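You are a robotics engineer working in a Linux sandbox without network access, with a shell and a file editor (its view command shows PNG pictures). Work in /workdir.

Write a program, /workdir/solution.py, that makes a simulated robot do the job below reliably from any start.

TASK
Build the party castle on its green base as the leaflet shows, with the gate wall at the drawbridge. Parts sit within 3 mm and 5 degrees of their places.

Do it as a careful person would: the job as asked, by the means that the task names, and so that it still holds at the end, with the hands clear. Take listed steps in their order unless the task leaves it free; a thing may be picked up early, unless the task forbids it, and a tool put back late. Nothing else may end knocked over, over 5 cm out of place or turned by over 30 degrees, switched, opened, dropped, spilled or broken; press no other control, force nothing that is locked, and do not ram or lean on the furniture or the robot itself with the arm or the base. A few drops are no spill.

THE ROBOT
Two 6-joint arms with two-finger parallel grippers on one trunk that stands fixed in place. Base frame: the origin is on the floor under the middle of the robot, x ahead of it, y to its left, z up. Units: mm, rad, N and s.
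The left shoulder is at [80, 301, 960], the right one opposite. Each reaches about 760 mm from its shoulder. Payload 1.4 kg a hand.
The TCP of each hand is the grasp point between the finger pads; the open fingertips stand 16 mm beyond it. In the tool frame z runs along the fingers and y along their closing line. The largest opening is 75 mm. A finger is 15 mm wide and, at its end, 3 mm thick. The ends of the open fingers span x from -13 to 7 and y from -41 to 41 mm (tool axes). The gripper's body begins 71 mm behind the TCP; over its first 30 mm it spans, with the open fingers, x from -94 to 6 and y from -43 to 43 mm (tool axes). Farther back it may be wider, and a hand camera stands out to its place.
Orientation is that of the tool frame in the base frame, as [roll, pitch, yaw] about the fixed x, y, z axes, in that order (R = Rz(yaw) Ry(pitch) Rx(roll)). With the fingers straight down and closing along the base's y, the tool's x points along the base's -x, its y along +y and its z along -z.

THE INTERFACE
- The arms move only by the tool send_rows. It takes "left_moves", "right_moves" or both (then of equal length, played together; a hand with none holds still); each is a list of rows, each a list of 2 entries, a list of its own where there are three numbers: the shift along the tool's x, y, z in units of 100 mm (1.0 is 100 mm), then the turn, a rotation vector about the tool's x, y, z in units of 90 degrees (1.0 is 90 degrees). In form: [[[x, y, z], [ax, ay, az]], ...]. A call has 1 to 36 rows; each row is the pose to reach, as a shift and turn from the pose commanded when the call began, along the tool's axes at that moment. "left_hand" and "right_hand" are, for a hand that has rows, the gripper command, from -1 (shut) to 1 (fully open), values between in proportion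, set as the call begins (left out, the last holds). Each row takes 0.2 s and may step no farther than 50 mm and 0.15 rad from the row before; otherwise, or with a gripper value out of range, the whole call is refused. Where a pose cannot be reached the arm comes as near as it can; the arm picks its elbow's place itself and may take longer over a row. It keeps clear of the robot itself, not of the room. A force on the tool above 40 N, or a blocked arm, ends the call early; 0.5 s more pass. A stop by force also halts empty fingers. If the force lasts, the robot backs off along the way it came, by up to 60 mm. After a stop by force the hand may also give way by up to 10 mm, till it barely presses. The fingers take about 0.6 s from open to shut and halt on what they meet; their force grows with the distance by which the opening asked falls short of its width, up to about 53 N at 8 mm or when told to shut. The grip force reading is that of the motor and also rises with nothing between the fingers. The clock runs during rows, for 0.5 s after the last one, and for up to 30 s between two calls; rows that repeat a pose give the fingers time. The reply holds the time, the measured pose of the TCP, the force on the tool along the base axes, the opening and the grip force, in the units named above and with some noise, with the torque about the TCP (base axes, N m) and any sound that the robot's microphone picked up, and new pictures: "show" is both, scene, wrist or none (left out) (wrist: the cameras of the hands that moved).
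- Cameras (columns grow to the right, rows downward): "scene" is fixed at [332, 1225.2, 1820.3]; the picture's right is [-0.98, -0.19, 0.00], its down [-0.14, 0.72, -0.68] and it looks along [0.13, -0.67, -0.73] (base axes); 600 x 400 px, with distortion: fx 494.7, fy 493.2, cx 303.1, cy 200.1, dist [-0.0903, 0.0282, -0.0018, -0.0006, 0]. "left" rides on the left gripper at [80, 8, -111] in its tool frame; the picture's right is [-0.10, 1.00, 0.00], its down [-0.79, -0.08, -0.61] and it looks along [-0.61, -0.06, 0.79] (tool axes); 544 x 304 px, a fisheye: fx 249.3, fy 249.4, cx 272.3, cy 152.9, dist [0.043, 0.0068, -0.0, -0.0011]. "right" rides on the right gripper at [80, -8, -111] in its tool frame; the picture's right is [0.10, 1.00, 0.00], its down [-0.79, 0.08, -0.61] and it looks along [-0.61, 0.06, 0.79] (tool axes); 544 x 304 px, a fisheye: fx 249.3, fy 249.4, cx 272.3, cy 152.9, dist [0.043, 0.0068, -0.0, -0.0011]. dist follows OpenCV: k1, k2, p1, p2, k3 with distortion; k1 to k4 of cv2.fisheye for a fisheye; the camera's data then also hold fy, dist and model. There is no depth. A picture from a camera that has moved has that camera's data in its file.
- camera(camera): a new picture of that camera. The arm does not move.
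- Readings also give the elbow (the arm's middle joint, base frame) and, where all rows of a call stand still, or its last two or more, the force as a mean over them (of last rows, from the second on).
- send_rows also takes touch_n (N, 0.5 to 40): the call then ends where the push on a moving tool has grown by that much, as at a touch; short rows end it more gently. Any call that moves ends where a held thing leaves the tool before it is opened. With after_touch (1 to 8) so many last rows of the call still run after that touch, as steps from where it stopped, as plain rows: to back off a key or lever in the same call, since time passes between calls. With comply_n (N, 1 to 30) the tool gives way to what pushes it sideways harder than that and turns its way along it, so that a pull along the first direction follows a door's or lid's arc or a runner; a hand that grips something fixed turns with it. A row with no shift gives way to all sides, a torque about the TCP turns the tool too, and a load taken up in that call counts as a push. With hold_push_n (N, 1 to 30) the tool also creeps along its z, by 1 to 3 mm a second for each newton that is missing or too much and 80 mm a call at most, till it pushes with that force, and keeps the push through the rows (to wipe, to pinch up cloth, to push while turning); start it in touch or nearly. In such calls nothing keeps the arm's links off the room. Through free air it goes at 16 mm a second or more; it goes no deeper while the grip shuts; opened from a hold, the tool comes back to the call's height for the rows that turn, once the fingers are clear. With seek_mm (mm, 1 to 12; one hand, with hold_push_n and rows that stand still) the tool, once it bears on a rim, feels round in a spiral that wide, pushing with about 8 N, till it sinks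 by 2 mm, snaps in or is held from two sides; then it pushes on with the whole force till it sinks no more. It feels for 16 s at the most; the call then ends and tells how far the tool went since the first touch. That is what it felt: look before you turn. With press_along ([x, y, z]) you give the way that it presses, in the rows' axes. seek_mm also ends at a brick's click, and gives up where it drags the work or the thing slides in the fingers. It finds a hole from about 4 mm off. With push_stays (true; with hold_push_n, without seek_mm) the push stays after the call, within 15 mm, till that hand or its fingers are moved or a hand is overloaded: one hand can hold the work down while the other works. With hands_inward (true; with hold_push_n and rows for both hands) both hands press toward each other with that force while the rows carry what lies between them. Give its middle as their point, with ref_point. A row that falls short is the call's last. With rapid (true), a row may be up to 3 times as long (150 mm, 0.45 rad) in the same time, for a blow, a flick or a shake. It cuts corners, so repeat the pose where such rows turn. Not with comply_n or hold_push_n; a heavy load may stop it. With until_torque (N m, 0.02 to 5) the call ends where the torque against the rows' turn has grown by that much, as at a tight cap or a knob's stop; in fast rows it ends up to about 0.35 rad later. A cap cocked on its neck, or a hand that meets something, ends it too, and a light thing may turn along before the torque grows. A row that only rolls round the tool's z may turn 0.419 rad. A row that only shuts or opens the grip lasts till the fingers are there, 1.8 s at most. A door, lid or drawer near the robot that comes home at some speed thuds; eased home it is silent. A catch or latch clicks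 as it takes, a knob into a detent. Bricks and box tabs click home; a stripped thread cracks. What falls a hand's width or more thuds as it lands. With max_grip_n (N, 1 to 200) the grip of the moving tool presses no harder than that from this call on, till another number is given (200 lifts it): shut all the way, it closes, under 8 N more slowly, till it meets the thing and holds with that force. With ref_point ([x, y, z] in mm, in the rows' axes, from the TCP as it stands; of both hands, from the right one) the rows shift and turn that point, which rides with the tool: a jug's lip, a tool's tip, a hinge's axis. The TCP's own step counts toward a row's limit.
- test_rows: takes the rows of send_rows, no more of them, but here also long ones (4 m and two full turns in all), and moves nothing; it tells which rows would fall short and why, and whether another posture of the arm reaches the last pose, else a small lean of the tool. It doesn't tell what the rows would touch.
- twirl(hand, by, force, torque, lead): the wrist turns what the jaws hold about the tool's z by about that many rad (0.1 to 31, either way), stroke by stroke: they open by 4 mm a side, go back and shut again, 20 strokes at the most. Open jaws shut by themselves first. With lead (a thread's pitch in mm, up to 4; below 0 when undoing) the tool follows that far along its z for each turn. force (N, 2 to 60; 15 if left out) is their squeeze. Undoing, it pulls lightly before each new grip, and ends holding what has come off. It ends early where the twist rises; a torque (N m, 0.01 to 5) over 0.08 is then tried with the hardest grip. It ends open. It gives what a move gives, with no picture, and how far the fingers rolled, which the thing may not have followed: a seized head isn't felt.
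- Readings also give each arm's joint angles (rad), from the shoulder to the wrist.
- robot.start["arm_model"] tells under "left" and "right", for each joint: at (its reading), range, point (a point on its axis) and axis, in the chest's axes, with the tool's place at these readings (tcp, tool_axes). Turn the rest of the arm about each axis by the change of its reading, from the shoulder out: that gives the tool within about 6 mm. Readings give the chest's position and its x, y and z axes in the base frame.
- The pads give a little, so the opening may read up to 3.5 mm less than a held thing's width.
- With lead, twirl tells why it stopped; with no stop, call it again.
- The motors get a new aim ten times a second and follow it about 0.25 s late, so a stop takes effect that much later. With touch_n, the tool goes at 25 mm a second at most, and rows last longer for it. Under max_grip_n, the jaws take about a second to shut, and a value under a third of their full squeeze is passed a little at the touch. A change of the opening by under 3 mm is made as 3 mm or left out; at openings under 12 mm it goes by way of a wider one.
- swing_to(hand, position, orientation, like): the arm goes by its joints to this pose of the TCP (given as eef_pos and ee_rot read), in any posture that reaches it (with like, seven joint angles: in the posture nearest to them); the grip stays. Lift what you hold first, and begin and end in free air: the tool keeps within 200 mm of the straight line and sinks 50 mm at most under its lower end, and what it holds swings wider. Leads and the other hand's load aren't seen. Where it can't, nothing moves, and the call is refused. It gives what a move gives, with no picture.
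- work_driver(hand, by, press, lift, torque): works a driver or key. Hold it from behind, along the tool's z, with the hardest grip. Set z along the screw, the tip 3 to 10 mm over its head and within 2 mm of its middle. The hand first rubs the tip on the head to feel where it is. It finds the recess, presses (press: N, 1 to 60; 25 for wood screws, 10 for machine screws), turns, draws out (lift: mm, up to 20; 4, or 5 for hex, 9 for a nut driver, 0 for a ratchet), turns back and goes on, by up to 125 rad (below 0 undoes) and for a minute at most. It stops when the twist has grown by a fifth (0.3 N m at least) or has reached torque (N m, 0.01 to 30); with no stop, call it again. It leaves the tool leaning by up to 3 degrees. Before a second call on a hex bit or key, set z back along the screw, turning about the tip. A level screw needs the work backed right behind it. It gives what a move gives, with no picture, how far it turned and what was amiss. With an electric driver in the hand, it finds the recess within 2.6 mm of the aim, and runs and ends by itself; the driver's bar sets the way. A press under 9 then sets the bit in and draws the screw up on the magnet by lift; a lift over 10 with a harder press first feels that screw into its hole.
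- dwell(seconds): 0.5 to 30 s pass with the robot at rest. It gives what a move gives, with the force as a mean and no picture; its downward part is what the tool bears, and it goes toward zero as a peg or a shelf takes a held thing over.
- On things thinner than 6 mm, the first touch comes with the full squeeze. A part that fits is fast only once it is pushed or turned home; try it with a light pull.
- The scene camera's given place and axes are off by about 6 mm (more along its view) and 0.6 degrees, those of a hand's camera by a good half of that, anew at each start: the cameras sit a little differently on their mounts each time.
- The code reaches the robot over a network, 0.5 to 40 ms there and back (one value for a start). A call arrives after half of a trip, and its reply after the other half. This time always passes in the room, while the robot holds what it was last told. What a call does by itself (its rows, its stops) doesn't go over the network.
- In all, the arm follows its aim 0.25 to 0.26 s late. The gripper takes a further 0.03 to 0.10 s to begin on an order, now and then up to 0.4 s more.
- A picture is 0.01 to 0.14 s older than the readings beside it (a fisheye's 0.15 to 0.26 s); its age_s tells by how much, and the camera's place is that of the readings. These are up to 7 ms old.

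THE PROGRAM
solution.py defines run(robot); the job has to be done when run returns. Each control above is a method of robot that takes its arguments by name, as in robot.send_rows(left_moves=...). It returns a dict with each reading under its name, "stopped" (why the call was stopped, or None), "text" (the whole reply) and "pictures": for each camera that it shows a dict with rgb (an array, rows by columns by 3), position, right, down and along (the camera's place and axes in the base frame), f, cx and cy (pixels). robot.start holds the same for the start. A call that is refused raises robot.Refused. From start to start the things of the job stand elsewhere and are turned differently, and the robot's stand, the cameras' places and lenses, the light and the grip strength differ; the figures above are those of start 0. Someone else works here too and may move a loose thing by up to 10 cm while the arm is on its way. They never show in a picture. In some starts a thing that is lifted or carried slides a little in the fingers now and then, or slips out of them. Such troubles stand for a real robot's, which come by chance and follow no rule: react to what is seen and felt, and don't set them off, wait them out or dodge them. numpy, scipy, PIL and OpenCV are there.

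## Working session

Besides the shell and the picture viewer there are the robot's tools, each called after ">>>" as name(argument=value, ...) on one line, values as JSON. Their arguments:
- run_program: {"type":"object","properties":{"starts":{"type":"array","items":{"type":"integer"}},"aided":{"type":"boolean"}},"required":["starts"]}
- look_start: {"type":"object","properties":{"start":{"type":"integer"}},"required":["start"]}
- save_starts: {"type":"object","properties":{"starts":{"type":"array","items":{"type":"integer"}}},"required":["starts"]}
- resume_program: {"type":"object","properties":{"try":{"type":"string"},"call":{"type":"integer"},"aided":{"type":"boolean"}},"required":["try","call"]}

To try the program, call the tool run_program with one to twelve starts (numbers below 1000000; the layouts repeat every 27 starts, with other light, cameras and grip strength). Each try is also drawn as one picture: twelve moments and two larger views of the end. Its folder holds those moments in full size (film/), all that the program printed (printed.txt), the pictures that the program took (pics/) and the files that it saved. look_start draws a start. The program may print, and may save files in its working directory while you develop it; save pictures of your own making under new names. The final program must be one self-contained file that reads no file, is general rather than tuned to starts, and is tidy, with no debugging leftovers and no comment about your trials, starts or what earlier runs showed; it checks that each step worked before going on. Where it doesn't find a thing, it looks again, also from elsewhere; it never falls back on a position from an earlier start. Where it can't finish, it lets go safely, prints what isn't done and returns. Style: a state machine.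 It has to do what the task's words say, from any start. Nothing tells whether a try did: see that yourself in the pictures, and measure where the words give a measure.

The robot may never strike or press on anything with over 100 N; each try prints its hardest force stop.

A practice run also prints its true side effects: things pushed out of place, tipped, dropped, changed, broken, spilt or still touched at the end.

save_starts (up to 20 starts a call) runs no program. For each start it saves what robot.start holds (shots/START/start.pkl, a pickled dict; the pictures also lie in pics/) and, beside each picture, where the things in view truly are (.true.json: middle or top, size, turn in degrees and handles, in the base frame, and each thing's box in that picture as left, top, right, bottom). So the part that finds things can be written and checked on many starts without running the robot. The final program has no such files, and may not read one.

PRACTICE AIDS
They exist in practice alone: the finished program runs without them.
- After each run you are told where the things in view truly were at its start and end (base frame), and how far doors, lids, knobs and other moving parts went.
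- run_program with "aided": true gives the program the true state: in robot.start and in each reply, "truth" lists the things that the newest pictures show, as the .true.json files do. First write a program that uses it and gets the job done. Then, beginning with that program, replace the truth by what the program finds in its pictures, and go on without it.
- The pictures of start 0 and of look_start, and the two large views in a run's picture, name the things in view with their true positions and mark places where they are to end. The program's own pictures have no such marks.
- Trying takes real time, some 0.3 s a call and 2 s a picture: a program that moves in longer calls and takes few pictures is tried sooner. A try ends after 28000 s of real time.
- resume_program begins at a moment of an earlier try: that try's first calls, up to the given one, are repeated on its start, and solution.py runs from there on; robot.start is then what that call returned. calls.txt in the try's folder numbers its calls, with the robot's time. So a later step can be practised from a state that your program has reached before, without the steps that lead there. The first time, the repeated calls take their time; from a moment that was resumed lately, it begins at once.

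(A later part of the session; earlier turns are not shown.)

```bash
cd /workdir && cat src/z_builder.py
```

```text
# ---------------------------------------------------------------- the job, state by state

MOST_STEPS, MOST_TROUBLES = 500, 40
MOST_TWIST, MOST_TURNS = 2.4 * DEG, 5  # how far a pennant may point off its way, and how often it is turned back
MOST_POSTS = 3  # how many places the watching camera tries before it makes do with a poor view


class Builder(Workshop):
    """The state machine: each state does one step, checks it, and returns the next state.

    prepare > take_stock > choose > approach > grasp > carry > post_observer > line_up > push_home > check_place > choose ...
    A part that can't be put in as it can be taken goes by way of set_down. A flag that points the wrong way leads to
    reach_flag > turn_flag, doubt about the castle to inspect, and any trouble to recover.
    """

    def __init__(self, robot):
        super().__init__(robot)
        self.refused = robot.Refused
        self.troubles = 0
        self.failures = collections.Counter()  # how often each thing that was tried has gone wrong
        self.calibrated = False
        self.searching = True  # whether parts have to be looked for
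        self.doubtful = False  # whether the castle has to be looked over
        self.clues = []  # where parts were last seen that are no longer there
        self.views, self.posts = [], []
        self.slot = self.part = self.take = self.rest = self.change = self.side = None

    @property
    def arm(self):
        return self.take.arm

    @property
    def twist(self):
        """How far the flag in hand points off the way that the leaflet shows."""
        return yaw_of(self.part.stance)

    def run(self, state):
        for _ in range(MOST_STEPS):
            try:
                state = state()
            except (Trouble, self.refused) as trouble:
                print(f"{state.__name__}: {trouble}")
                self.troubles += 1
                state = self.recover
            if state is None or self.troubles >= MOST_TROUBLES:
                break
        self.finish()

    # ---- getting to know the table

    def prepare(self):
        for arm in self.arms:
            arm.synchronise()
            arm.grip(FULL_OPENING, 1)
        for arm in self.arms:
            self.park(arm)
        pose = self.find_base()
        if pose is None:
            raise Trouble("the base is not to be seen")
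        self.base = Thing("base", pose)
        self.views = self.calibrate()
        if not self.views:
            raise Trouble("the pictures of the base don't agree")
        self.calibrated = True
        return self.take_stock

    def take_stock(self):
        """Looks for the parts that are missing: near where they were last seen, then all over the table."""
        self.fences.append(LOW)
        rounds = [[spot + offset[:2] for spot in self.clues for offset in ring]
                  for ring in ([(0, 0), (40, 40)], circle(110, 0, 5))] * bool(self.clues)
        for spots in rounds + [SURVEY, np.add(SURVEY, (45, -50))]:
            self.views += self.survey(spots)
            self.recognise(self.views)
            if not self.missing():
                break
        edge = min(body.corners[:, 1].min() for body in self.things() + self.fixtures) - 25
        front = min(body.corners[:, 0].min() for body in [self.base, *self.fixtures]) - 80
        self.fences = [Body(np.eye(4), Shape([box((560, 1500), (-1500, edge), (600, 1500))])), Body(frame(X * (front - 250)), ASIDE.shape)]
        if not any(fixture.kind == "leaflet" for fixture in self.fixtures):
            self.fences.append(Body(frame(X * 120), FAR.shape))
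        self.views, self.clues, self.searching = [], [], False
        return self.choose

    def forget(self, things):
        """Notes that things are not where they were thought to be."""
        parts = [part for part in self.parts if part in things]
        self.parts = [part for part in self.parts if part not in parts]
        self.placed = {slot: part for slot, part in self.placed.items() if part not in parts}
        self.views, self.clues = [], self.clues + [part.centre[:2] for part in parts]
        self.searching |= bool(parts)
        self.doubtful |= self.base in things
        return self.choose

    def inspect(self):
        """Looks the castle over from several sides; what is not in its place has to be found and put in again."""
        for arm in self.arms:
            self.park(arm)
        views = [view for arm in self.free_arms() for view in self.base_views(arm, 4 // len(self.free_arms()))]
        absent = self.check_castle(views)
        if self.base in absent:
            pose = self.find_base()
            if pose is None:
                raise Trouble("the base is not to be seen")
            change = pose @ inverse(self.base.pose)
            for thing in [self.base, *self.placed.values()]:
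                thing.pose = change @ thing.pose
            return self.inspect
        self.forget(absent)
        self.doubtful = False
        return self.choose

    # ---- planning

    def open_slots(self):
        """The empty slots of the first step of the leaflet that has any."""
        return next(filter(None, ([slot for slot in step if slot not in self.placed] for step in STEPS)), [])

    def choose(self):
        """Picks the next slot, the part for it and the way to take that."""
        if self.doubtful:
            return self.inspect
        if self.take and self.arm.load:
            return self.carry if self.rest is None else self.set_down
        if self.searching:
            return self.take_stock
        for self.slot in FLAGS:
            self.part = self.placed.get(self.slot)
            if self.part and abs(self.twist) > MOST_TWIST and self.failures[self.slot] < MOST_TURNS:
                return self.reach_flag
        slots = self.open_slots()
        picks = {part: self.ways_to_take(part) for part in self.loose() if any(slot.kind == part.kind for slot in slots)}
        now, later = {}, {}
        for slot in slots:
            others = [Thing(other.kind, self.base.pose @ other.pose) for other in slots if other is not slot]
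            now[slot], later[slot] = (put_options(self.arms, self.obstacles() + more, slot.kind, slot_ways(self.base, slot))
                                      for more in ([], others))
        pairs = [(slot, part) for slot in slots for part in picks if part.kind == slot.kind and not self.blocked(slot, part)]
        for self.slot, self.part in ranked_jobs(*({(slot, part): rough_cost(picks[part], puts[slot]) for slot, part in pairs}
                                                  for puts in (now, later))):
            plan = (*cheapest(picks[self.part], now[self.slot]), None)
            if plan[0] > HANDLING[self.part.kind].regrasp + 4:
                plan = min(plan, self.staging(picks[self.part], now[self.slot]), key=lambda each: each[0])
            cost, self.take, self.rest = plan
            if np.isfinite(cost):
                return self.approach
        if picks and self.failures[tuple(slots)] < 2:
            self.failures[tuple(slots)] += 1
            return self.forget(picks)
        return None

    def ways_to_take(self, part):
        options = pick_options(self.arms, self.obstacles(part), part, self.lift_for(part))
        for key, take in options.details.items():
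            options.costs[key] += 6 * self.failures[part, take.arm, id(take.grasp)]
        return options

    def lift_for(self, part):
        """How far a part has to rise to be free: more if it is stuck in the castle."""
        inside = (abs(apply(inverse(self.base.pose), part.centre)[:2]) < 100).all()
        return max(LIFT, BASE_TOP + TOWER_TOP + HOVER - part.pose[2, 3]) if inside and part.kind in ("wall", "gate") else LIFT

    def staging(self, pick, put):
        """The best plan by way of up to three set-downs: its cost, the first take and the first pose to set the part down in."""
        best, poses, stages, regrasp = (np.inf, None, None), [], [], pick.handling.regrasp
        if np.isfinite(pick.costs.min() + put.costs.min()):
            for more in filter(None, itertools.islice(self.free_rests(self.part), 20)):
                poses += more
                stages += [put_options(self.arms, self.obstacles(self.part), self.part.kind, [Way(pose, [LIFT], 0.0)]) for pose in more]
                costs = np.array([(stage.costs + pick.handling.costs).ravel() for stage in stages])
                hops = np.array([regrasp + (own + costs).min(1) for own in costs])
                onward = np.array([cheapest(stage, put)[0] for stage in stages])
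                for _ in range(2):
                    onward = np.minimum(onward, (hops + onward).min(1))
                firsts = [cheapest(pick, stage) for stage in stages]
                best = min(((first + regrasp + rest, take, pose) for (first, take), rest, pose in zip(firsts, onward, poses)),
                           key=lambda plan: plan[0])
                if best[0] < 2 * regrasp:
                    break
        return best

    # ---- taking a part

    def approach(self):
        """Looks at the part and its neighbours from above, before the hand goes down among them."""
        arm, part = self.arm, self.part
        part.pose = self.take.pose
        self.park(arm.other)
        near = arm.calibration.backward(backed_off(part.pose @ self.take.tool, BACK_OFF))
        self.views = self.look_from(arm, self.vantages(arm, np.add(circle(65, 0, 8), part.centre), (210, 330),
                                                       lambda postures, eyes: stride(postures, near) - eyes[:, 2], [LOW]))
        absent = self.gone(self.views[0]) if self.views else []
        if absent:
            return self.forget(absent)
        arm.grip(self.take.opening, 3)
        return self.grasp

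    def grasp(self):
        """Brings the fingers round the part, looking on the way, shuts them and lifts it."""
        arm, part, take = self.arm, self.part, self.take
        self.failures[part, arm, id(take.grasp)] += 1
        level = abs(part.pose[2, :3]).max() > 0.9999 and part.kind != "flag"
        belief = Belief(part, spread(5, [0.7 if level else 4] * 2 + [0.1 if "roof" in part.kind else 4]))
        if self.views:
            self.confirm(part, self.views, belief)
        self.move(arm, arm.calibration.backward(backed_off(part.pose @ take.tool, BACK_OFF)))
        for distance, pace in ((20, 16), (0, 9)):
            self.views.append(arm.look())
            if self.confirm(part, self.views, belief, (10, 5, 2.5, 1.5)) is False:
                return self.forget([part])
            arm.line(backed_off(part.pose @ take.tool, distance), pace)
        self.confirm(part, self.views + [arm.look()], belief, (6, 3, 1.5))
        if norm(difference(arm.tool, part.pose @ take.tool)[:3]) > 2.0:
            arm.trim(part.pose @ take.tool)
        self.views = []
        hold = squared(inverse(arm.tool) @ part.pose, take.grasp)
        force = HANDLING[part.kind].force
        gently = take.skew > 0 and part.kind in ("wall", "gate")
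        arm.grip(0, 7, max_grip_n=3 if gently else force)
        if not gently and not self.holding():
            arm.grip(0, 5)
            if not self.holding():
                raise Trouble(f"the fingers stop at {arm.opening:.1f} mm on the {part.kind}")
        arm.load, arm.hold, arm.first_hold, arm.release = part, hold, hold, min(take.opening, take.grasp.width + 18)
        arm.line(shifted(arm.tool, Z * take.lift), 12)
        arm.grip(0, 3, max_grip_n=force)
        self.check_hold()
        self.failures[part, arm, id(take.grasp)] -= 1
        return self.choose

    def holding(self):
        return -3.6 < self.arm.opening - self.take.grasp.width < 2.5

    def check_hold(self):
        """Makes sure that the part is in the fingers; a tower shows the hand's own camera how it sits there."""
        arm, part = self.arm, self.part
        if not self.holding():
            raise Trouble(f"the {part.kind} is not held as it should be")
        if part.kind == "tower":
            self.find_slide(arm, [arm.look()])
            arm.hold = inverse(arm.tool) @ part.pose

    # ---- putting it down to take it anew

    def set_down(self):
        """Puts the held part down as planned, or else on any free spot."""
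        arm, part = self.arm, self.part
        self.park(arm.other)
        planned = [] if self.rest is None else [[self.rest]]
        ways = (best_way(arm, self.obstacles(), [Way(pose, [LIFT], 0.0) for pose in poses])
                for poses in itertools.chain(planned, self.free_rests(part)) if poses)
        way = next(filter(None, ways), None)
        if way is None:
            raise Trouble(f"the {part.kind} can't be set down as it is held")
        self.move(arm, arm.calibration.backward(shifted(way.pose, Z * LIFT) @ inverse(arm.hold)))
        self.check_hold()
        arm.line(shifted(way.pose, -Z * 5) @ inverse(arm.hold), 9)
        self.let_go()
        part.pose = way.pose
        if self.confirm(part, [arm.look()], Belief(part, spread(4, 3))) is False:
            return self.forget([part])
        self.straighten(part)
        return self.choose

    def let_go(self):
        arm = self.arm
        arm.load = None
        arm.grip(arm.release, 4)
        arm.line(backed_off(arm.tool, BACK_OFF), 14)

    # ---- putting it in its place

    def carry(self):
        """Brings the part over its slot, high enough to be clear even if it has slid down in the fingers."""
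        arm, part = self.arm, self.part
        self.park(arm.other)
        slots = [slot for slot in self.open_slots() if slot.kind == part.kind and not self.blocked(slot, part)]
        for self.slot in sorted(slots, key=lambda slot, planned=self.slot: slot is not planned):
            way = best_way(arm, self.obstacles(), slot_ways(self.base, self.slot))
            if way:
                self.change, self.posts = inverse(self.base.pose @ self.slot.pose) @ way.pose, []
                postures = arm.calibration.backward(np.array([shifted(self.entry(), Z * (HOVER + more)) for more in (20, 10, 0)])
                                                    @ inverse(arm.hold))
                free = (arm.calibration.leeway(postures) > 0) & (self.space(arm).clearance(np.nan_to_num(postures)) > SNUG)
                self.move(arm, postures[free.argmax() if free.any() else -1])
                return self.post_observer
        return self.set_down

    def post_observer(self):
        """Brings the other arm's camera to where it sees the part and its slot from the side."""
        arm, part, slot = self.arm, self.part, self.slot
        goal = self.seat(slot) @ self.change
        tools = np.array([shifted(goal, Z * rise) for rise in (0, slot.depth / 2, slot.depth + 2 * HOVER)]) @ inverse(arm.hold)
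        postures = arm.calibration.backward(np.array([*tools, backed_off(tools[0], BACK_OFF)]))
        swept = [body for posture in postures[~np.isnan(postures).any(1)] for body in arm.bodies(posture, arm.release)]
        mouth, hand = self.entry()[:3, 3], arm.bodies()
        facing = unit((arm.camera(arm.joints).pose[:3, 3] - mouth) * [1, 1, 0])
        marks = [self.placed[support] for support in slot.supports] or [self.base]

        def awkwardness(_, eyes):
            ways = unit(eyes - mouth)
            tried = sum(np.maximum(0, 300 - 600 * norm(ways - unit(post - mouth))) for post in self.posts)
            return norm(eyes - mouth) + 200 * abs(ways @ facing) + 300 * abs(ways[..., 2] - 0.55) + tried

        def clarity(posture):
            camera = arm.other.camera(posture)
            counts = [(norm(apply(body.pose, Sighting(camera, body, self.things() + hand + [part]).points) - mouth) < 95).sum()
                      for body in [part, *marks]]
            return 1 / np.mean(1 / (np.array(counts) + 1.0)) / (100 + awkwardness(posture, camera.pose[:3, 3])) ** 2

        arm.other.grip(0, 1, max_grip_n=10)
        found = self.vantages(arm.other, np.add(circle(50, 0, 8), mouth), (170, 400), awkwardness, swept + [Body(goal, part.shape)])
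        self.look_from(arm.other, sorted(itertools.islice(found, 40), key=clarity, reverse=True))
        self.posts.append(arm.other.camera(arm.other.joints).pose[:3, 3])
        return self.line_up

    def entry(self):
        """The held part's pose as it is about to enter its slot."""
        goal = self.seat(self.slot) @ self.change
        return goal @ frame(Z * (self.slot.depth - self.change[2, 3]) / self.change[2, 2])

    def measure(self, free=True):
        """Finds how the held part stands to the castle, with both cameras; tells whether the watching one shows it well.
        While the part is `free` of its slot, it is looked for wherever it may have slid to."""
        arm, part, mount = self.arm, self.part, self.arm.calibration.mount
        if not self.holding():
            raise Trouble(f"the {part.kind} has slipped out")
        views = [arm.look(), arm.other.look()]
        part.pose = arm.tool @ arm.hold
        absent = self.check_castle(views, part)
        self.doubtful |= bool(absent)
        if self.base in absent or any(self.placed[support] in absent for support in self.slot.supports):
            raise Trouble("the castle is not as it was")
        part.pose = expected = views[0].pose @ inverse(mount) @ arm.hold
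        if free:
            self.find_slide(arm, views)
        hold, doubt = mount @ inverse(views[0].pose) @ part.pose, FLAG_HOLD_DOUBT
        if part.kind != "flag":
            hold, doubt = squared(hold, self.take.grasp), turned_weight(HOLD_DOUBT, arm.tool)
        part.pose = views[0].pose @ inverse(mount) @ hold
        belief = Belief(part, doubt, inverse(mount) @ hold, views[0])
        sightings = self.fit_castle(views, part, belief)
        count, share = agreement([sighting for sighting in sightings if sighting.view is views[1]], part)
        if shown(sightings, [part]):
            arm.hold = mount @ inverse(views[0].pose) @ part.pose
        else:
            part.pose = expected
        return count >= 15 and share > 0.55 or len(self.posts) >= MOST_POSTS

    def line_up(self):
        """Corrects the hand till a dip of the shoulder would take the part into its slot, and makes that dip."""
        arm, part, handling = self.arm, self.part, HANDLING[self.part.kind]
        chosen, strains = None, []
        if not self.measure():
            return self.post_observer
        for attempt in range(22):
            if chosen is None:
                joints = arm.calibration.backward(nudge(self.entry(), difference(arm.tool @ arm.hold, part.pose)) @ inverse(arm.hold))
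                if not arm.calibration.leeway(joints) > -0.1:
                    break
                arm.shake_to(joints + SHOULDER * HOVER / arm.slopes()[2, 1])
                strains.append(arm.aim - arm.read)
            if not self.measure():
                return self.post_observer
            entry = self.entry()
            angle, pose = arm.dipped(entry[2, 3])
            miss = handling.weights * difference(pose, entry)
            if max(abs(miss[:3] @ entry[:3, :2]).max() + abs(miss[5]), *abs(miss[3:5])) < handling.play * (1 + attempt / 30):
                arm.dip(angle - 4 / arm.slopes()[2, 1])
                self.measure()
                miss = difference(part.pose, self.entry())
                if miss[2] < -1.8 and norm(miss[:2]) < 3.5 and norm(miss[3:5]) < 6 * DEG:
                    return self.push_home
                chosen = None
                continue
            chosen, step = finest_step(handling.weights[:, None] * arm.slopes(), miss, handling.play)
            if chosen is not None:
                arm.shake(arm.read + step + np.nansum(strains, 0) / (0.5 + np.isfinite(strains).sum(0)), chosen)
                strains.append(np.where(chosen, arm.aim - arm.read, np.nan))
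        raise Trouble(f"the {self.slot.name} doesn't go in")

    def push_home(self):
        arm, part, slot = self.arm, self.part, self.slot
        for beyond, near in ((3, 1.5), (3, 2.5), (6, min(slot.depth / 2, 15))):
            goal = self.seat(slot) @ self.change @ frame(-Z * beyond)
            arm.line(nudge(arm.tool, difference(goal @ inverse(arm.hold), part.pose @ inverse(arm.hold))), 10)
            self.measure(free=False)
            if part.pose[2, 3] < (self.seat(slot) @ self.change)[2, 3] + near:
                self.let_go()
                return self.check_place
        raise Trouble(f"the {slot.name} sticks")

    def check_place(self):
        """Looks at the part with the hand drawn back; it counts as placed only if it is seen to be home."""
        arm, part, slot = self.arm, self.part, self.slot
        views = [arm.look(), arm.other.look()]
        seat = self.seat(slot)
        part.pose = nearest_like(seat @ standing(0, 0, 0, yaw_of(self.change)), part.kind, seat)
        part.stance = slot.pose
        self.doubtful |= bool(self.check_castle(views, part))
        if slot in FLAGS:
            self.find_twist(slot, part, views)
        sightings = [each for each in self.fit_castle(views, part, Belief(part, spread(2, 3))) if each.body is part]
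        if shown(sightings, [part]) is False:
            self.doubtful = True
            return self.forget([part])
        middle = Z * np.mean([*(point[2] for each in sightings for point in each.points[each.found]), part.shape.centre[2]])
        miss = apply(part.pose, middle) - apply(self.seat(slot), middle)
        if miss[2] > 2.3 or norm(miss[:2]) > 4 or lean_of(part.pose) > 7 * DEG:
            raise Trouble(f"the {slot.name} is not home")
        self.placed[slot] = part
        self.doubtful |= not self.open_slots()
        return self.choose

    # ---- turning a flag

    def reach_flag(self):
        """Brings the open fingers round the pennant of a flag that points the wrong way."""
        self.failures[self.slot] += 1
        flag, twist = self.part, self.twist
        take = way_to_turn(self.arms, self.obstacles(flag), flag, twist)
        if take is None:
            raise Trouble(f"the {self.slot.name} is out of reach")
        self.take, arm, tool = take, take.arm, take.pose @ take.tool
        self.park(arm.other)
        arm.release = FULL_OPENING
        arm.grip(FULL_OPENING, 3)
        self.move(arm, arm.calibration.backward(backed_off(tool, BACK_OFF)))
        seen = self.watch_flag()
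        if self.twist * twist < 0 or abs(self.twist - twist) > 10 * DEG:
            return self.choose
        arm.line(nudge(tool, difference(arm.tool, seen)), 10)
        self.side = np.sign(twist)
        return self.turn_flag

    def watch_flag(self):
        """Finds how the flag stands; returns the tool's pose as the castle shows it."""
        views = [self.arm.look()]
        self.doubtful |= bool(self.check_castle(views, self.part))
        self.find_twist(self.slot, self.part, views)
        if self.doubtful:
            raise Trouble("the castle is not as it was")
        return views[0].pose @ inverse(self.arm.calibration.mount)

    def turn_flag(self):
        """Closes one finger against the pennant, a little farther each time, till that points the right way."""
        arm, flag, side, lag = self.arm, self.part, self.side, -2.0
        tool = self.watch_flag()
        for share in (0.6, 0.8, 0.9, 1, 1, 1, 1):
            goal = flag.pose @ turn(Z, -share * self.twist)
            width = touching(tool, goal, side) - lag
            if side * self.twist < MOST_TWIST / 2 or not width > 12:
                break
            for opening in (width + 5, width, FULL_OPENING):
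                arm.grip(opening, 4, max_grip_n=3)
            flag.pose, flag.stance = goal, inverse(self.base.pose) @ goal
            tool = self.watch_flag()
            lag = touching(tool, flag.pose, side) - width
        self.let_go()
        return self.choose

    # ---- when things go wrong, and the end

    def recover(self):
        """Gets the hands clear, and goes on from what they hold."""
        if not self.calibrated:
            return self.prepare
        if self.take is None:
            return self.choose
        arm, part = self.arm, self.part
        if arm.load:
            arm.grip(0, 4)
            if not self.holding():
                self.let_go()
                self.doubtful = bool(self.placed)
                return self.forget([part])
            self.try_move(arm.other, arm.other.parked)
            self.rise(arm)
            self.failures[part] += 1
            if self.failures[part] % 3 == 0 and HANDLING[part.kind].regrasp < 20:
                self.failures[part, arm, id(self.take.grasp)] += 1
                return self.set_down
        elif part.distance(arm.tool[None, :3, 3])[0] < 25:
            arm.release = self.take.opening
            self.let_go()
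        return self.choose

    def finish(self):
        """Puts down what is still held, takes the hands away and reports."""
        steps = [self.set_down] * bool(self.take and self.arm.load) + [functools.partial(self.park, arm) for arm in self.arms]
        for step in steps:
            try:
                step()
            except (Trouble, self.refused) as trouble:
                print(f"finish: {trouble}")
        undone = [slot.name for step in STEPS for slot in step if slot not in self.placed]
        print("Not done: " + ", ".join(undone) if undone else "The castle is built.")


def run(robot):
    builder = Builder(robot)
    builder.run(builder.prepare)
```

```bash
cd /workdir && cat src/c_vision.py && cat dev/env.py
```

```text
# ---------------------------------------------------------------- pictures and fitting


def ramp(values, level, width):
    return np.clip((values - level) / width + 0.5, 0, 1)


def likeness(colours, paint):
    """How much colours look like a paint (a row of PAINT_TABLE, or one for each), from 0 to 1."""
    red, blue, least, most, stray, darkest, brightest = np.moveaxis(paint, -1, 0)
    logs = np.log(np.maximum(colours, 0) + 4)
    a, b = logs[..., 0] - logs[..., 1], logs[..., 2] - logs[..., 1]
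    size = np.hypot(red, blue)
    depth, aside = (a * red + b * blue) / size, abs(a * blue - b * red) / size
    light = (colours[..., 0] + colours[..., 1] + colours[..., 2]) / 3
    soft = 0.04 + 0.2 * size
    return (ramp(depth, least * size, soft) * ramp(-depth, -most * size, soft) * ramp(-aside, -stray, 0.7 * stray)
            * ramp(light, darkest, 20) * ramp(-light, -brightest, 30))


class Body:
    """A shape, or a camera, at a pose."""

    def __init__(self, pose, shape=None):
        self.pose, self.shape = pose, shape

    def hides(self, eye, points, grow=0.0):
        back = inverse(self.pose)
        return self.shape.hides(apply(back, eye), apply(back, points), grow)

    def distance(self, points):
        return self.shape.distance((points - self.pose[:3, 3]) @ self.pose[:3, :3])

    @property
    def centre(self):
        return apply(self.pose, self.shape.centre)

    @property
    def corners(self):
        return apply(self.pose, self.shape.corners)


def camera_pose(picture):
    left, _, right = np.linalg.svd(np.array([picture["right"], picture["down"], picture["along"]], float).T)
    return frame(picture["position"], left @ right)


class Camera(Body):
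    """A hand's fisheye camera at a pose; `gripper` is the hand in the camera's own frame."""

    def __init__(self, picture, pose, gripper, screens=()):
        super().__init__(pose)
        self.size = np.array(np.shape(picture["rgb"])[1::-1])
        self.focal = np.array([picture["f"], picture["fy"]])
        self.middle = np.array([picture["cx"], picture["cy"]])
        self.lens = np.asarray(picture["dist"], float)
        self.gripper, self.screens = gripper, list(screens)

    def stretch(self, angle):
        square = angle * angle
        return 1 + square * (self.lens[0] + square * (self.lens[1] + square * (self.lens[2] + square * self.lens[3])))

    def project(self, points):
        local = (np.asarray(points, float) - self.pose[:3, 3]) @ self.pose[:3, :3]
        radius = np.hypot(local[..., 0], local[..., 1]) + 1e-9
        angle = np.minimum(np.arctan2(radius, local[..., 2]), 1.6)
        return local[..., :2] * (angle * self.stretch(angle) / radius)[..., None] * self.focal + self.middle

    def local_rays(self, pixels):
        flat = (np.asarray(pixels, float) - self.middle) / self.focal
        radius = angle = norm(flat) + 1e-12
        for _ in range(5):
            angle = radius / self.stretch(angle)
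        return np.concatenate([flat * (np.sin(angle) / radius)[..., None], np.cos(angle)[..., None]], -1)

    def rays(self, pixels):
        return self.local_rays(pixels) @ self.pose[:3, :3].T

    def on_level(self, pixels, height):
        rays = self.rays(pixels)
        return self.pose[:3, 3] + rays * ((height - self.pose[2, 3]) / np.minimum(rays[..., 2], -1e-3))[..., None]

    def contains(self, pixels, border=3):
        inside = ((pixels > border) & (pixels < self.size - 1 - border)).all(-1)
        return inside & (norm(pixels - self.middle) < 1.08 * self.focal[0])

    def unhidden(self, points, others, grow=2.0):
        """Which points are in the picture with none of the other bodies in front."""
        seen = self.contains(self.project(points))
        eye = self.pose[:3, 3]
        short = points - unit(points - eye) * 2 * grow
        for body in itertools.chain([Body(self.pose @ self.gripper.pose, self.gripper.shape)], self.screens, others):
            if seen.any():
                seen[seen] = ~body.hides(eye, short[seen], grow)
        return seen


class View(Camera):
    """A hand camera's picture, balanced on the gripper's grey."""

    def __init__(self, picture, pose, gripper, screens=()):
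        super().__init__(picture, pose, gripper, screens)
        rgb = np.asarray(picture["rgb"], np.float32)
        grey = rgb[-22:-4, 215:330].mean((0, 1)) + 4
        self.image = cv2.GaussianBlur(rgb * (grey.mean() / grey), (0, 0), 0.6)

    def open_pixels(self):
        """The pixels that the camera's own hand leaves free."""
        mask = np.zeros(self.image.shape[:2], np.uint8)
        for solid in self.gripper.shape.solids:
            outline = self.project(apply(self.pose @ self.gripper.pose, solid.skin(15)[0]))
            cv2.fillConvexPoly(mask, cv2.convexHull(np.round(outline).astype(np.int32)), 1)
        return cv2.dilate(mask, np.ones((7, 7))) == 0

    def shows(self, points):
        pixels = self.project(points)
        columns, rows = np.moveaxis(np.clip(np.round(pixels), 0, self.size - 1).astype(int), -1, 0)
        return self.contains(pixels) & self.open_pixels[rows, columns]

    def colours(self, pixels):
        pixels = np.asarray(pixels, np.float32)
        return cv2.remap(self.image, pixels[..., 0], pixels[..., 1], cv2.INTER_CUBIC, borderMode=cv2.BORDER_REPLICATE)


class Sighting:
    """The edges of one body in one picture: where they should be, and where they are found."""

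    def __init__(self, view, body, others=()):
        self.view, self.body = view, body
        eye = apply(inverse(body.pose), view.pose[:3, 3])
        edges = body.shape.visible_edges(eye)
        seen = view.unhidden(apply(body.pose, edges[0]), [other for other in others if other is not body])
        self.points, self.directions, self.outward, self.paints = (values[seen] for values in edges)
        self.found = np.zeros(len(self.points), bool)
        self.normals = np.zeros((len(self.points), 3))

    def search(self, reach):
        """Looks across each edge, up to `reach` pixels to either side, for the step in colour that belongs to it."""
        if not len(self.points):
            return
        view, pose = self.view, self.body.pose
        pixels, ahead, outside = view.project(apply(pose, [self.points, self.points + 0.1 * self.directions,
                                                           self.points + 0.1 * self.outward]))
        tangent = unit(ahead - pixels)
        across = tangent[:, ::-1] * [1, -1]
        across *= np.sign(((outside - pixels) * across).sum(1))[:, None]
        steps = np.arange(-reach - 2.5, reach + 2.6, 0.5)
        lines = pixels[:, None] + steps[:, None] * across[:, None]
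        colours = (view.colours(lines + 0.6 * tangent[:, None]) + view.colours(lines - 0.6 * tangent[:, None])) / 2
        slope = norm(colours[:, 2:] - colours[:, :-2])[:, 3:-3]
        inner, outer, steps = colours[:, :-8], colours[:, 8:], steps[4:-4]
        inside, beyond = self.paints[:, :1], self.paints[:, 1:]
        fitting = np.where(beyond == OUTLINE, 1 - 0.7 * likeness(outer, PAINT_TABLE[inside]),
                           np.where(beyond == DARKER, ramp(inner[..., 1] / (outer[..., 1] + 1), 1.1, 0.12),
                                    0.3 + 0.7 * likeness(outer, PAINT_TABLE[beyond])))
        merit = likeness(inner, PAINT_TABLE[inside]) * fitting * np.minimum(slope / 12, 1)
        peaks = (slope[:, 1:-1] >= slope[:, 2:]) & (slope[:, 1:-1] > slope[:, :-2]) & (merit[:, 1:-1] > 0.2)
        merit = merit[:, 1:-1] * peaks * np.exp(-(steps[1:-1] / (reach + 1)) ** 2)
        rows, best = np.arange(len(merit)), merit.argmax(1) + 1
        before, peak, after = (slope[rows, best + k] for k in (-1, 0, 1))
        offset = steps[best] + 0.25 * (before - after) / np.minimum(before - 2 * peak + after, -1e-6)
        edge = pixels + across * np.clip(offset, -reach - 1, reach + 1)[:, None]
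        self.found = (merit[rows, best - 1] > 0) & view.contains(edge)
        rays = view.local_rays(edge)
        normals = unit(cross(rays, view.local_rays(edge + tangent)))
        self.normals = normals * np.sign((normals * (view.local_rays(edge + across) - rays)).sum(1))[:, None]

    def misses(self):
        """The misses in pixels at the edges found, and how they change with steps of the body and of the camera."""
        points = apply(self.body.pose, self.points[self.found])
        rays = points - self.view.pose[:3, 3]
        normals = self.normals[self.found] @ self.view.pose[:3, :3].T * (self.view.focal[0] / norm(rays))[:, None]
        return ((normals * rays).sum(1), np.hstack([normals, cross(points - self.body.pose[:3, 3], normals)]),
                -np.hstack([normals, cross(rays, normals)]))

    def agreeing(self, limit=1.0):
        return int((abs(self.misses()[0]) < limit).sum())


def spread(shift, angle):
    """The weight matrix for standard errors in mm and in degrees, each one number or three."""
    return np.diag(np.concatenate([np.broadcast_to(shift, 3), np.broadcast_to(angle, 3) * DEG]) ** -2.0)


class Belief:
    """What is known of a body's pose beforehand, by itself or relative to another body."""

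    def __init__(self, body, weight, pose=None, anchor=None):
        self.body, self.weight, self.anchor = body, weight, anchor
        self.pose = body.pose if pose is None else pose

    def miss(self):
        """The miss, and how it changes with a step of each body that it ties."""
        if self.anchor is None:
            return difference(self.body.pose, self.pose), [(self.body, np.eye(6))]
        lever = -np.eye(6)
        lever[:3, 3:] = cross(np.eye(3), self.body.pose[:3, 3] - self.anchor.pose[:3, 3])
        return difference(self.body.pose, self.anchor.pose @ self.pose), [(self.body, np.eye(6)), (self.anchor, lever)]


def adjust(sightings, beliefs, scale):
    """Moves the bodies that have beliefs so that the edges found fit best; returns each one's covariance."""
    bodies = list(dict.fromkeys(belief.body for belief in beliefs))
    slots = {body: slice(6 * i, 6 * i + 6) for i, body in enumerate(bodies)}
    for _ in range(3):
        normal, gradient = np.zeros((6 * len(bodies),) * 2), np.zeros(6 * len(bodies))
        terms = []
        for belief in beliefs:
            miss, slopes = belief.miss()
            terms.append((miss, [(body, slope, belief.weight @ slope) for body, slope in slopes]))
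        for sighting in sightings:
            miss, by_body, by_view = sighting.misses()
            weight = (1 / (1 + (miss / scale) ** 2) / (1.5 * scale) ** 2)[:, None]
            terms.append((miss, [(sighting.body, by_body, weight * by_body), (sighting.view, by_view, weight * by_view)]))
        for miss, slopes in terms:
            slopes = [entry for entry in slopes if entry[0] in slots]
            for body, _, weighted in slopes:
                gradient[slots[body]] += weighted.T @ miss
                for other, slope, _ in slopes:
                    normal[slots[body], slots[other]] += weighted.T @ slope
        covariance = np.linalg.inv(normal)
        step = -covariance @ gradient
        for body, slot in slots.items():
            body.pose = nudge(body.pose, step[slot])
    return {body: covariance[slot, slot] for body, slot in slots.items()}


def fit(views, bodies, beliefs, others=(), reaches=(8, 4, 2, 1.5)):
    """Fits bodies (and cameras) to pictures, from coarse to fine; returns the sightings and the covariances."""
    everything = list(dict.fromkeys([*bodies, *others]))
    for stage, reach in enumerate(reaches):
        if stage == 0 or reaches[stage - 1] > 3:
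            sightings = [Sighting(view, body, everything) for view in views for body in bodies]
        for sighting in sightings:
            sighting.search(reach)
        covariances = adjust(sightings, beliefs, max(0.35, reach / 4))
    return sightings, covariances
import glob,json
for _f in sorted(glob.glob(__import__('os').environ.get('SRC','/workdir/src')+'/[a-z]_*.py'))+['/workdir/dev/keep.py']: exec(compile(open(_f).read(),_f,'exec'),globals())
KIND={'castle base':'base','castle tower':'tower','castle wall':'wall','gate wall':'gate','castle flag':'flag'}
def truth(start):
    T={}
    for c in ['scene','left','right']:
        for t in json.load(open(f'/workdir/shots/{start%27}/pics/000_{c}.true.json'))['things']: T[(t['name'],tuple(t['centre']))]=t
    for t in T.values(): t['kind']=KIND.get(t['name']) or ('blue roof' if t['centre'][1]>0 else 'purple roof')
    return sorted(T.values(),key=lambda t:(t['kind'],t['centre'][0]))
```

```bash
cd /workdir && cat src/g_driver.py && cat dev/m_run.py
```

```text
# ---------------------------------------------------------------- driving an arm

DRAG = np.array([7.5, 21.0, 15.0, 13.0, 11.5, 11.5]) * 1e-3  # how far a moving joint trails its aim
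DROOP = np.array([0.0, 3.0, 4.0, 0.0, 0.0, 0.0]) * 1e-3  # how far it hangs beyond its aim in the mean
SWING = np.array([9.5, 0.0, 17.0, -17.0, 17.0, 15.0]) * 1e-3  # the size of the swings that shake a joint loose
SCATTER = np.array([1.8, 0.0, 3.5, 2.0, 1.3, 1.4]) * 1e-3  # how far from its aim a shaken joint comes to rest
SHOULDER, WIND = np.eye(6)[1], 0.026  # the joint that lowers the hand, and the lead with which it just moves
ROW_LIMIT, ROW_SHIFT, ROW_TURN = 36, 48.0, 0.14


class Trouble(Exception):
    """A step did not work, and things may no longer be where they were."""


class Arm:
    """One arm with its gripper and camera. Postures are true joint angles unless they are named `read` or `aim`."""

    def __init__(self, robot, side):
        self.robot, self.side, self.sign = robot, side, SIDES[side]
        self.note(robot.start)
        self.aim = self.read
        self.adrift = True  # whether the robot may be commanded to another pose than that of the aim
        self.picture = robot.start["pictures"][side]
        self.given_mount = inverse(forward(self.sign, self.read)) @ camera_pose(self.picture)
        self.calibration = Calibration(self.sign, self.given_mount)
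        self.parked = backward(self.sign, frame((250, 390 * self.sign, 1020), tool_axes(0.4 * self.sign, 0.1)))
        self.other = None  # the other arm
        self.load = None  # the part in the fingers
        self.hold = self.first_hold = None  # its pose in the tool frame, now and when it was taken
        self.release = None  # the opening at which to let it go

    def note(self, reply):
        axes = Rotation.from_euler("xyz", reply[self.side + "_ee_rot"]).as_matrix()
        self.read = backward(self.sign, frame(reply[self.side + "_eef_pos"], axes))
        self.opening = min(max(reply[self.side + "_grip_width"], 0.0), FULL_OPENING)
        self.force = np.array(reply[self.side + "_contact_force"])

    @property
    def strain(self):
        return np.clip(self.aim - self.read, -2.5 * DRAG, 2.5 * DRAG)

    @property
    def joints(self):
        return self.calibration.true_joints(self.read, self.strain)

    @property
    def tool(self):
        return self.calibration.forward(self.joints)

    def bodies(self, joints=None, opening=None):
        """The arm as it stands, or as it would in another posture, for what it obstructs and hides."""
        joints = self.joints if joints is None else joints
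        tool = self.calibration.forward(joints)
        places = apply(self.calibration.root, links(self.sign, joints)[1])
        return [Body(tool, hand_shape(round(self.opening if opening is None else opening))), Body(tool, wrist_shape(self.sign)),
                *(limb(start, end, radius) for start, end, radius in zip(places, places[1:], LIMB_RADII))]

    def synchronise(self):
        """Makes the pose that the robot is commanded to known, by commanding the one it stands at."""
        tool = forward(self.sign, self.read)
        with contextlib.suppress(self.robot.Refused):
            reply = self.robot.swing_to(hand=self.side, position=tool[:3, 3].tolist(),
                                        orientation=Rotation.from_matrix(tool[:3, :3]).as_euler("xyz").tolist())
            self.aim, self.adrift = self.read, bool(reply["stopped"])
            self.note(reply)

    def send(self, aims, opening=None, **options):
        """Plays motor aims as rows, filling in more where a step is too long."""
        rows, last = [], self.aim
        for aim in aims:
            step = difference(forward(self.sign, aim), forward(self.sign, last))
            count = math.ceil(max(1.0, 1.04 * norm(step[:3]) / ROW_SHIFT, 1.04 * norm(step[3:]) / ROW_TURN))
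            rows += [last + (aim - last) * (k + 1) / count for k in range(count)]
            last = aim
        if opening is not None:
            options[self.side + "_hand"] = float(np.clip(2 * opening / FULL_OPENING - 1, -1, 1))
        for first in range(0, len(rows), ROW_LIMIT):
            batch = np.array(rows[first:first + ROW_LIMIT])
            steps = inverse(forward(self.sign, self.aim)) @ forward(self.sign, batch)
            moves = [[(step[:3, 3] / 100).tolist(), (rotvec(step[:3, :3]) / (math.pi / 2)).tolist()] for step in steps]
            reply = self.robot.send_rows(**{self.side + "_moves": moves}, **options)
            self.note(reply)
            fault = reply["stopped"] or next((line for line in reply["text"].splitlines() if "out of reach" in line), None)
            self.aim = self.read if fault else batch[-1]
            if self.load:
                self.load.pose = self.tool @ self.hold
            if fault:
                self.adrift = True
                raise Trouble(fault)

    def aim_for(self, joints, way=0.0):
        """The motor aims that bring the joints to these angles when they come moving in this way (-1 to 1 each)."""
        return joints - self.calibration.bias(joints) - DROOP + DRAG * way

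    def follow(self, path, pace, **options):
        """Goes along a path at `pace` mm a row (one value, or one for each posture), leading each joint by its drag."""
        gone = travel(self.sign, path)
        pace = np.minimum(pace, 12 + 0.9 * np.minimum(gone, gone[-1] - gone))
        times = np.concatenate([[0], np.cumsum(np.diff(gone) * 2 / (pace[1:] + pace[:-1]))])
        moments = np.linspace(0, times[-1], math.ceil(times[-1]) + 1)
        rows = np.stack([np.interp(moments, times, angles) for angles in path.T], -1)
        ways = np.clip(np.diff(rows, axis=0) / 6e-4, -1, 1)
        aims = list(self.aim_for(rows[1:], ways))
        self.send(aims + aims[-1:] * 2 + [self.aim_for(rows[-1], 0.6 * ways[-1])], **options)

    def line(self, tool, pace, **options):
        """Takes the tool straight to a pose."""
        start = self.tool
        step = difference(tool, start)
        path = self.calibration.backward(np.array([nudge(start, step * share) for share in np.linspace(0, 1, 9)]))
        if self.calibration.leeway(path).min() < -0.1:
            raise Trouble("a straight move is out of reach")
        self.follow(path, pace, **options)

    def trim(self, tool):
        """Edges the joints that are off toward a pose nearby."""
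        goal = self.calibration.backward(tool)
        for _ in range(6):
            miss = np.nan_to_num(goal - self.joints)
            off, way = abs(miss) > [0.0022, 0.002, 0.0025, 0.004, 0.005, 0.01], np.sign(miss)
            if not off.any():
                break
            lead = np.maximum(way * (self.aim + DROOP - self.read), 0.6 * DRAG) + np.clip(0.8 * abs(miss), 0.003, 0.015)
            aim = np.where(off, self.read - DROOP + way * np.minimum(lead, 2.5 * DRAG), self.aim)
            self.send([(self.aim + aim) / 2, aim, aim])

    def shake_to(self, joints):
        """Comes to a posture from above, with the other joints swinging ever less about it, so that they end unstrained."""
        centre = self.aim_for(joints)
        leads = [-0.03 - WIND] * 3 + list(np.linspace(WIND - 0.03, WIND, 7))
        self.send([centre + SWING * size * (-1) ** (k + 1) + SHOULDER * lead
                   for k, (size, lead) in enumerate(zip(np.linspace(2.4, 0.5, 10), leads))]
                  + [centre + SHOULDER * WIND, centre + SHOULDER * WIND / 2])

    def shake(self, centre, chosen):
        """Shakes only the chosen joints to new aims; friction holds the others."""
        centre = np.where(chosen, centre, self.aim)
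        self.send([centre + SWING * chosen * size * (-1) ** (k + 1) for k, size in enumerate(np.linspace(1.9, 0.6, 16))]
                  + [centre] * 2)

    def dip(self, angle):
        """Lowers the hand by the shoulder alone, and presses a little if it doesn't get there."""
        goal, start = self.read[1] + angle, self.aim + SHOULDER * (self.read - DROOP - self.aim)
        self.send([start + SHOULDER * (WIND + angle * share) for share in (0.25, 0.5, 0.75, 1, 1)])
        for _ in range(3):
            if goal - self.read[1] > 0.0025:
                self.send([self.aim + SHOULDER * min(goal - self.read[1], 0.008)] * 2)

    def slopes(self):
        """How the held part's pose changes with each joint's angle."""
        poses = self.calibration.forward(self.joints + 1e-4 * np.vstack([np.zeros(6), np.eye(6)])) @ self.hold
        return np.array([difference(pose, poses[0]) for pose in poses[1:]]).T * 1e4

    def dipped(self, height):
        """The angle of the dip that brings the held part to a height, and the part's pose then."""
        angle, rate, back = 0.0, self.slopes()[2, 1], inverse(self.tool) @ self.load.pose
        for _ in range(4):
            pose = self.calibration.forward(self.joints + SHOULDER * angle) @ back
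            angle += (height - pose[2, 3]) / rate
        return angle, pose

    def grip(self, opening, rows=4, **options):
        self.send([self.aim] * rows, opening, **options)

    def gripper(self):
        """The hand as its own camera has it."""
        return Body(inverse(self.calibration.mount), hand_shape(round(self.opening)))

    def camera(self, joints):
        return Camera(self.picture, self.calibration.forward(joints) @ self.calibration.mount, self.gripper(), TRUNK)

    def look(self):
        self.picture = self.robot.camera(camera=self.side)["pictures"][self.side]
        view = View(self.picture, self.calibration.camera(self.read, self.strain), self.gripper(), TRUNK + self.other.bodies())
        view.arm, view.read, view.strain = self, self.read, self.strain
        return view


def finest_step(slopes, miss, play):
    """Which of the light joints to shake, and by how much, so that the least is left of a miss when the shoulder has dipped.
    Each joint that is shaken adds its scatter. None if they can't make up for the miss."""
    plans = []
    for swing, pitch, roll, twist in list(itertools.product((False, True), repeat=4))[1:]:
        chosen = np.array([swing, False, False, pitch, roll, twist])
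        used = slopes * (chosen + SHOULDER)
        step = np.linalg.solve(used.T @ used + 4 * np.eye(6), -used.T @ miss)
        left = used @ step + miss
        plans.append((left @ left + ((used * SCATTER) ** 2).sum(), abs(left).max(), chosen, step * chosen))
    usable = [plan for plan in plans if plan[1] < 0.75 * play and abs(plan[3]).max() < 0.04]
    return min(usable, key=lambda plan: plan[0])[2:] if usable else (None, None)


def run(robot):
    opt=dict(l.split('=') for l in open('/workdir/dev/options.txt').read().split())
    resumed=robot.start.get('clock',0)>0.5
    rec=Recorder(robot); LOG=open('log.txt','w',buffering=1); FITS=[]; t0=time.process_time()
    def log(*a): print(f'{rec.calls:4d} {rec.clock:6.0f}',*a,file=LOG)
    G_['log']=log
    if resumed:
        b=take(opt['resume'],rec); rec.calls=b.call; state=getattr(b,b.state)
        for a in b.arms: a.note(robot.start)
        b.__dict__.setdefault('side',None)
        for s,p in b.placed.items():
            if getattr(p,'stance',None) is None: p.stance=inverse(b.base.pose)@p.pose if s in FLAGS+ROOFS else s.pose
    else: b=Builder(rec); state=b.prepare
    cur=['']
    NAME={'tower':'castle tower','wall':'castle wall','gate':'gate wall','flag':'castle flag','base':'castle base'}
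    def things(t): return t['things'] if isinstance(t,dict) and 'things' in t else [x for v in t.values() for x in things(v)] if isinstance(t,dict) else t
    def true(p):
        if rec.truth is None: return ''
        T=[t for t in things(rec.truth) if t['name']==NAME.get(p.kind,'tower roof')]; c=p.centre
        if not T: return 'true?'
        t=min(T,key=lambda t:norm(t['centre']-c)); per={'tower':90,'wall':180,'gate':180}.get(p.kind,360)
        return f"true {np.int32(np.round(t['centre']-c))} L{t['tilt']}"+('' if 'roof' in p.kind else f" Y{wrap(t['yaw']-yaw_of(p.pose)/DEG,per):.0f}")
    seen={}
    def watch(t):
        now={}
        for x in things(t): now.setdefault(x['name'],[]).append(np.array(x['centre']))
            for c in v:
                if k in seen and ('castle' in k or 'roof' in k or 'gate' in k) and min(norm(c-o) for o in seen[k])>4 and (b.part is None or norm(c-b.part.centre)>45) and (b.take is None or norm(c-b.arm.tool[:3,3])>75) and all(norm(c-q.centre)>9 for q in b.things()) and b.fixtures: log('   TRULY MOVED',k,c)
            seen.setdefault(k,[]).extend(c for c in v if all(norm(c-o)>1 for o in seen[k]))
    rec.watch=watch
    def patch(owner,name):
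        def deco(g):
            f=owner[name] if isinstance(owner,dict) else getattr(owner,name)
            h=lambda *a,**k:g(f,*a,**k); h.__name__=name
            owner.__setitem__(name,h) if isinstance(owner,dict) else setattr(owner,name,h)
        return deco
    @patch(Arm,'look')
    def _(f,a):
        v=f(a); v.number=rec.calls; v.side=a.side; return v
    last=[None]
    @patch(G_,'fit')
    def _(f,*a,**k):
        r=f(*a,**k); last[0]=r[0]; return r
    def record(tag):
        by={}
        for s in last[0] or []:
            if len(s.points):
                m=np.full(len(s.points),np.nan); m[s.found]=s.misses()[0]
                by.setdefault((s.view.number,s.view.side),[]).append(np.column_stack([s.view.project(apply(s.body.pose,s.points)),m]).astype(np.float32))
        for k,v in by.items(): FITS.append((tag,*k,np.vstack(v)))
    def agr(body): return '/'.join(f'{s.agreeing()}:{len(s.points)}' for s in last[0] if s.body is body)
    quiet=[0]
    @patch(Workshop,'gone')
    def _(f,w,v):
        quiet[0]=1; r=f(w,v); quiet[0]=0
        if r: log('   GONE',[(p.kind,np.int32(p.centre).tolist(),true(p)) for p in r])
        return r
    @patch(Workshop,'confirm')
    def _(f,w,th,views,*a,**k):
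        p=th.pose; r=f(w,th,views,*a,**k)
        if views and (not quiet[0] or r is False):
            record(cur[0]); log('   confirm',th.kind,r,fmt(difference(th.pose,p)),agr(th),('tool-miss',fmt(difference(w.arm.tool,th.pose@w.take.tool))) if cur[0]=='grasp' and not w.arm.load else '',true(th))
        return r
    @patch(Workshop,'fit_castle')
    def _(f,w,views,part=None,*a,**k):
        if not a:
            w.p0=[v.pose for v in views],w.base.pose; r=f(w,views,part); record(cur[0])
            for s,q in [(None,w.base),*w.placed.items()]:
                if shown(r,[q]) is False or cur[0]=='inspect': log('   ABSENT' if shown(r,[q]) is False else '   seen',s and s.name,agr(q),fmt(difference(q.pose,w.base.pose@s.pose)) if s else '',true(q))
            return r
        p,B=w.p0; r=f(w,views,part,*a,**k); record(cur[0])
        log('   castle base',agr(w.base),fmt(difference(w.base.pose,B))[[0,1,5]],'part',agr(part),'cam',*[norm(difference(v.pose,q)[:3]).round(1) for v,q in zip(views,p)],*(('off',fmt(difference(part.pose,w.seat(w.slot)))) if part and (cur[0]!='line_up' or part.pose[2,3]<w.entry()[2,3]+5) else ()),true(part))
        return r
    @patch(Workshop,'find_slide')
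    def _(f,w,a,views):
        p=a.load.pose; f(w,a,views); d=difference(a.load.pose,p)
        if len(views)==1 or norm(d[:3])>3:
            last[0]=[Sighting(v,a.load,w.things()) for v in views]; [s.search(1.5) for s in last[0]]; record('slide')
            log('   SLID' if norm(d[:3])>5 else '   hold',fmt(d),agr(a.load),a.opening,true(a.load))
    @patch(Builder,'watch_flag')
    def _(f,w):
        r=f(w); log('   flag twist %.1f'%(w.twist/DEG),'lean %.1f'%(lean_of(w.part.pose)/DEG),agr(w.part),'tool-miss',fmt(difference(r,w.take.pose@w.take.tool)),'touch %.1f'%touching(r,w.part.pose,w.side or 1),true(w.part)); return r
    @patch(Arm,'send')
    def _(f,a,aims,*x,**k):
        a0=a.aim
        try: return f(a,aims,*x,**k)
        except Trouble as e:
            if 'reach' in str(e): keep((a.sign,a0,np.array(aims),a.other.read,str(e)),f'reach_{rec.calls}.pkl')
            raise
    @patch(Arm,'dipped')
    def _(f,a,h):
        r=f(a,h); log('     miss',np.round(difference(r[1],b.entry())*[1,1,1,1/DEG,1/DEG,1/DEG],2)[[0,1,3,4,5]],'h %.1f'%(a.load.pose[2,3]-h),'hold',fmt(difference(a.hold,inverse(b.take.grasp.tool)))); return r
    for n in('shake_to','dip','trim','shake'):
        @patch(Arm,n)
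        def _(f,a,*x,n=n):
            r=f(a,*x); log('    ',n,*((np.flatnonzero(x[1])+1,) if n=='shake' else ('F',a.force))); return r
    @patch(Arm,'grip')
    def _(f,a,o,*x,**k):
        r=f(a,o,*x,**k)
        if cur[0] in('grasp','push_home','set_down','turn_flag'): log('   grip',o,'->',a.opening,'F',a.force)
        return r
    @patch(Workshop,'recognise')
    def _(f,w,views):
        n=len(w.parts); f(w,views); log('   found',*[f'{p.kind}{np.int32(p.centre)}L{lean_of(p.pose)/DEG:.0f}' for p in w.parts[n:]],[(x.kind,np.int32(x.pose[:2,3]).tolist()) for x in w.fixtures],'missing',dict(w.missing()))
        if w.missing() and 'views' in opt or opt.get('views')=='2': keep(w,f'views_{rec.calls}.pkl')
    class Stop(Exception): pass
    STATES=[n for n in vars(Builder) if n in 'prepare take_stock choose approach grasp set_down carry line_up push_home check_place recover finish post_observer inspect turn_flag reach_flag'.split()]
    for n in STATES:
        @patch(Builder,n)
        def _(f,w,n=n):
            cur[0]=n
            if n in('choose','recover'):
                w.call=rec.calls; w.state=n; w.sightings=None; v=w.views; w.views=[]; keep(w,f'ck_{rec.calls}.pkl'); w.views=v
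                with open('fits.pkl','wb') as o: pickle.dump(FITS,o)
            if len(w.placed)>=int(opt.get('parts',99)) and n=='choose' or w.troubles>int(opt.get('troubles',99)): raise Stop
            log(n.upper()); t=time.process_time()
            try: r=f(w)
            except (Trouble,w.refused) as e: log('  TROUBLE',e); w.said=getattr(w,'said',[])+[f'{rec.calls} {n} {e}'[:90]]; raise
            if n=='choose' and r==w.approach:
                k=w.take; T=k.pose@k.tool
                log('  ->',w.slot.name,np.int32(w.part.centre),k.arm.side,'pinch',k.grasp.pinch,'tilt %.0f'%(math.acos(-T[2,2])/DEG),'in part %.0f'%(math.acos(-k.grasp.tool[2,2])/DEG),'skew %.0f'%(k.skew/DEG),'open',k.opening,'rest',None if w.rest is None else (np.int32(w.rest[:3,3]),round(lean_of(w.rest)/DEG)),'cpu %.0f'%(time.process_time()-t))
            return r
    G_['print']=lambda *a,**k:(__import__('builtins').print(*a,**k) if k else log('PRINT',*a))
    try: experiment(b) if 'experiment' in G_ else b.run(getattr(b,state.__name__ if not resumed else b.state))
    except Stop: pass
    except Exception: log(traceback.format_exc()); b.said=getattr(b,'said',[])+[traceback.format_exc()[-200:]]
    with open('fits.pkl','wb') as o: pickle.dump(FITS,o)
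    b.views=[]; b.sightings=None; keep(b,'end.pkl')
    log('END placed',len(b.placed),'troubles',b.troubles,'cpu',round(time.process_time()-t0))
    __import__('builtins').print(len(b.placed),'placed')
```

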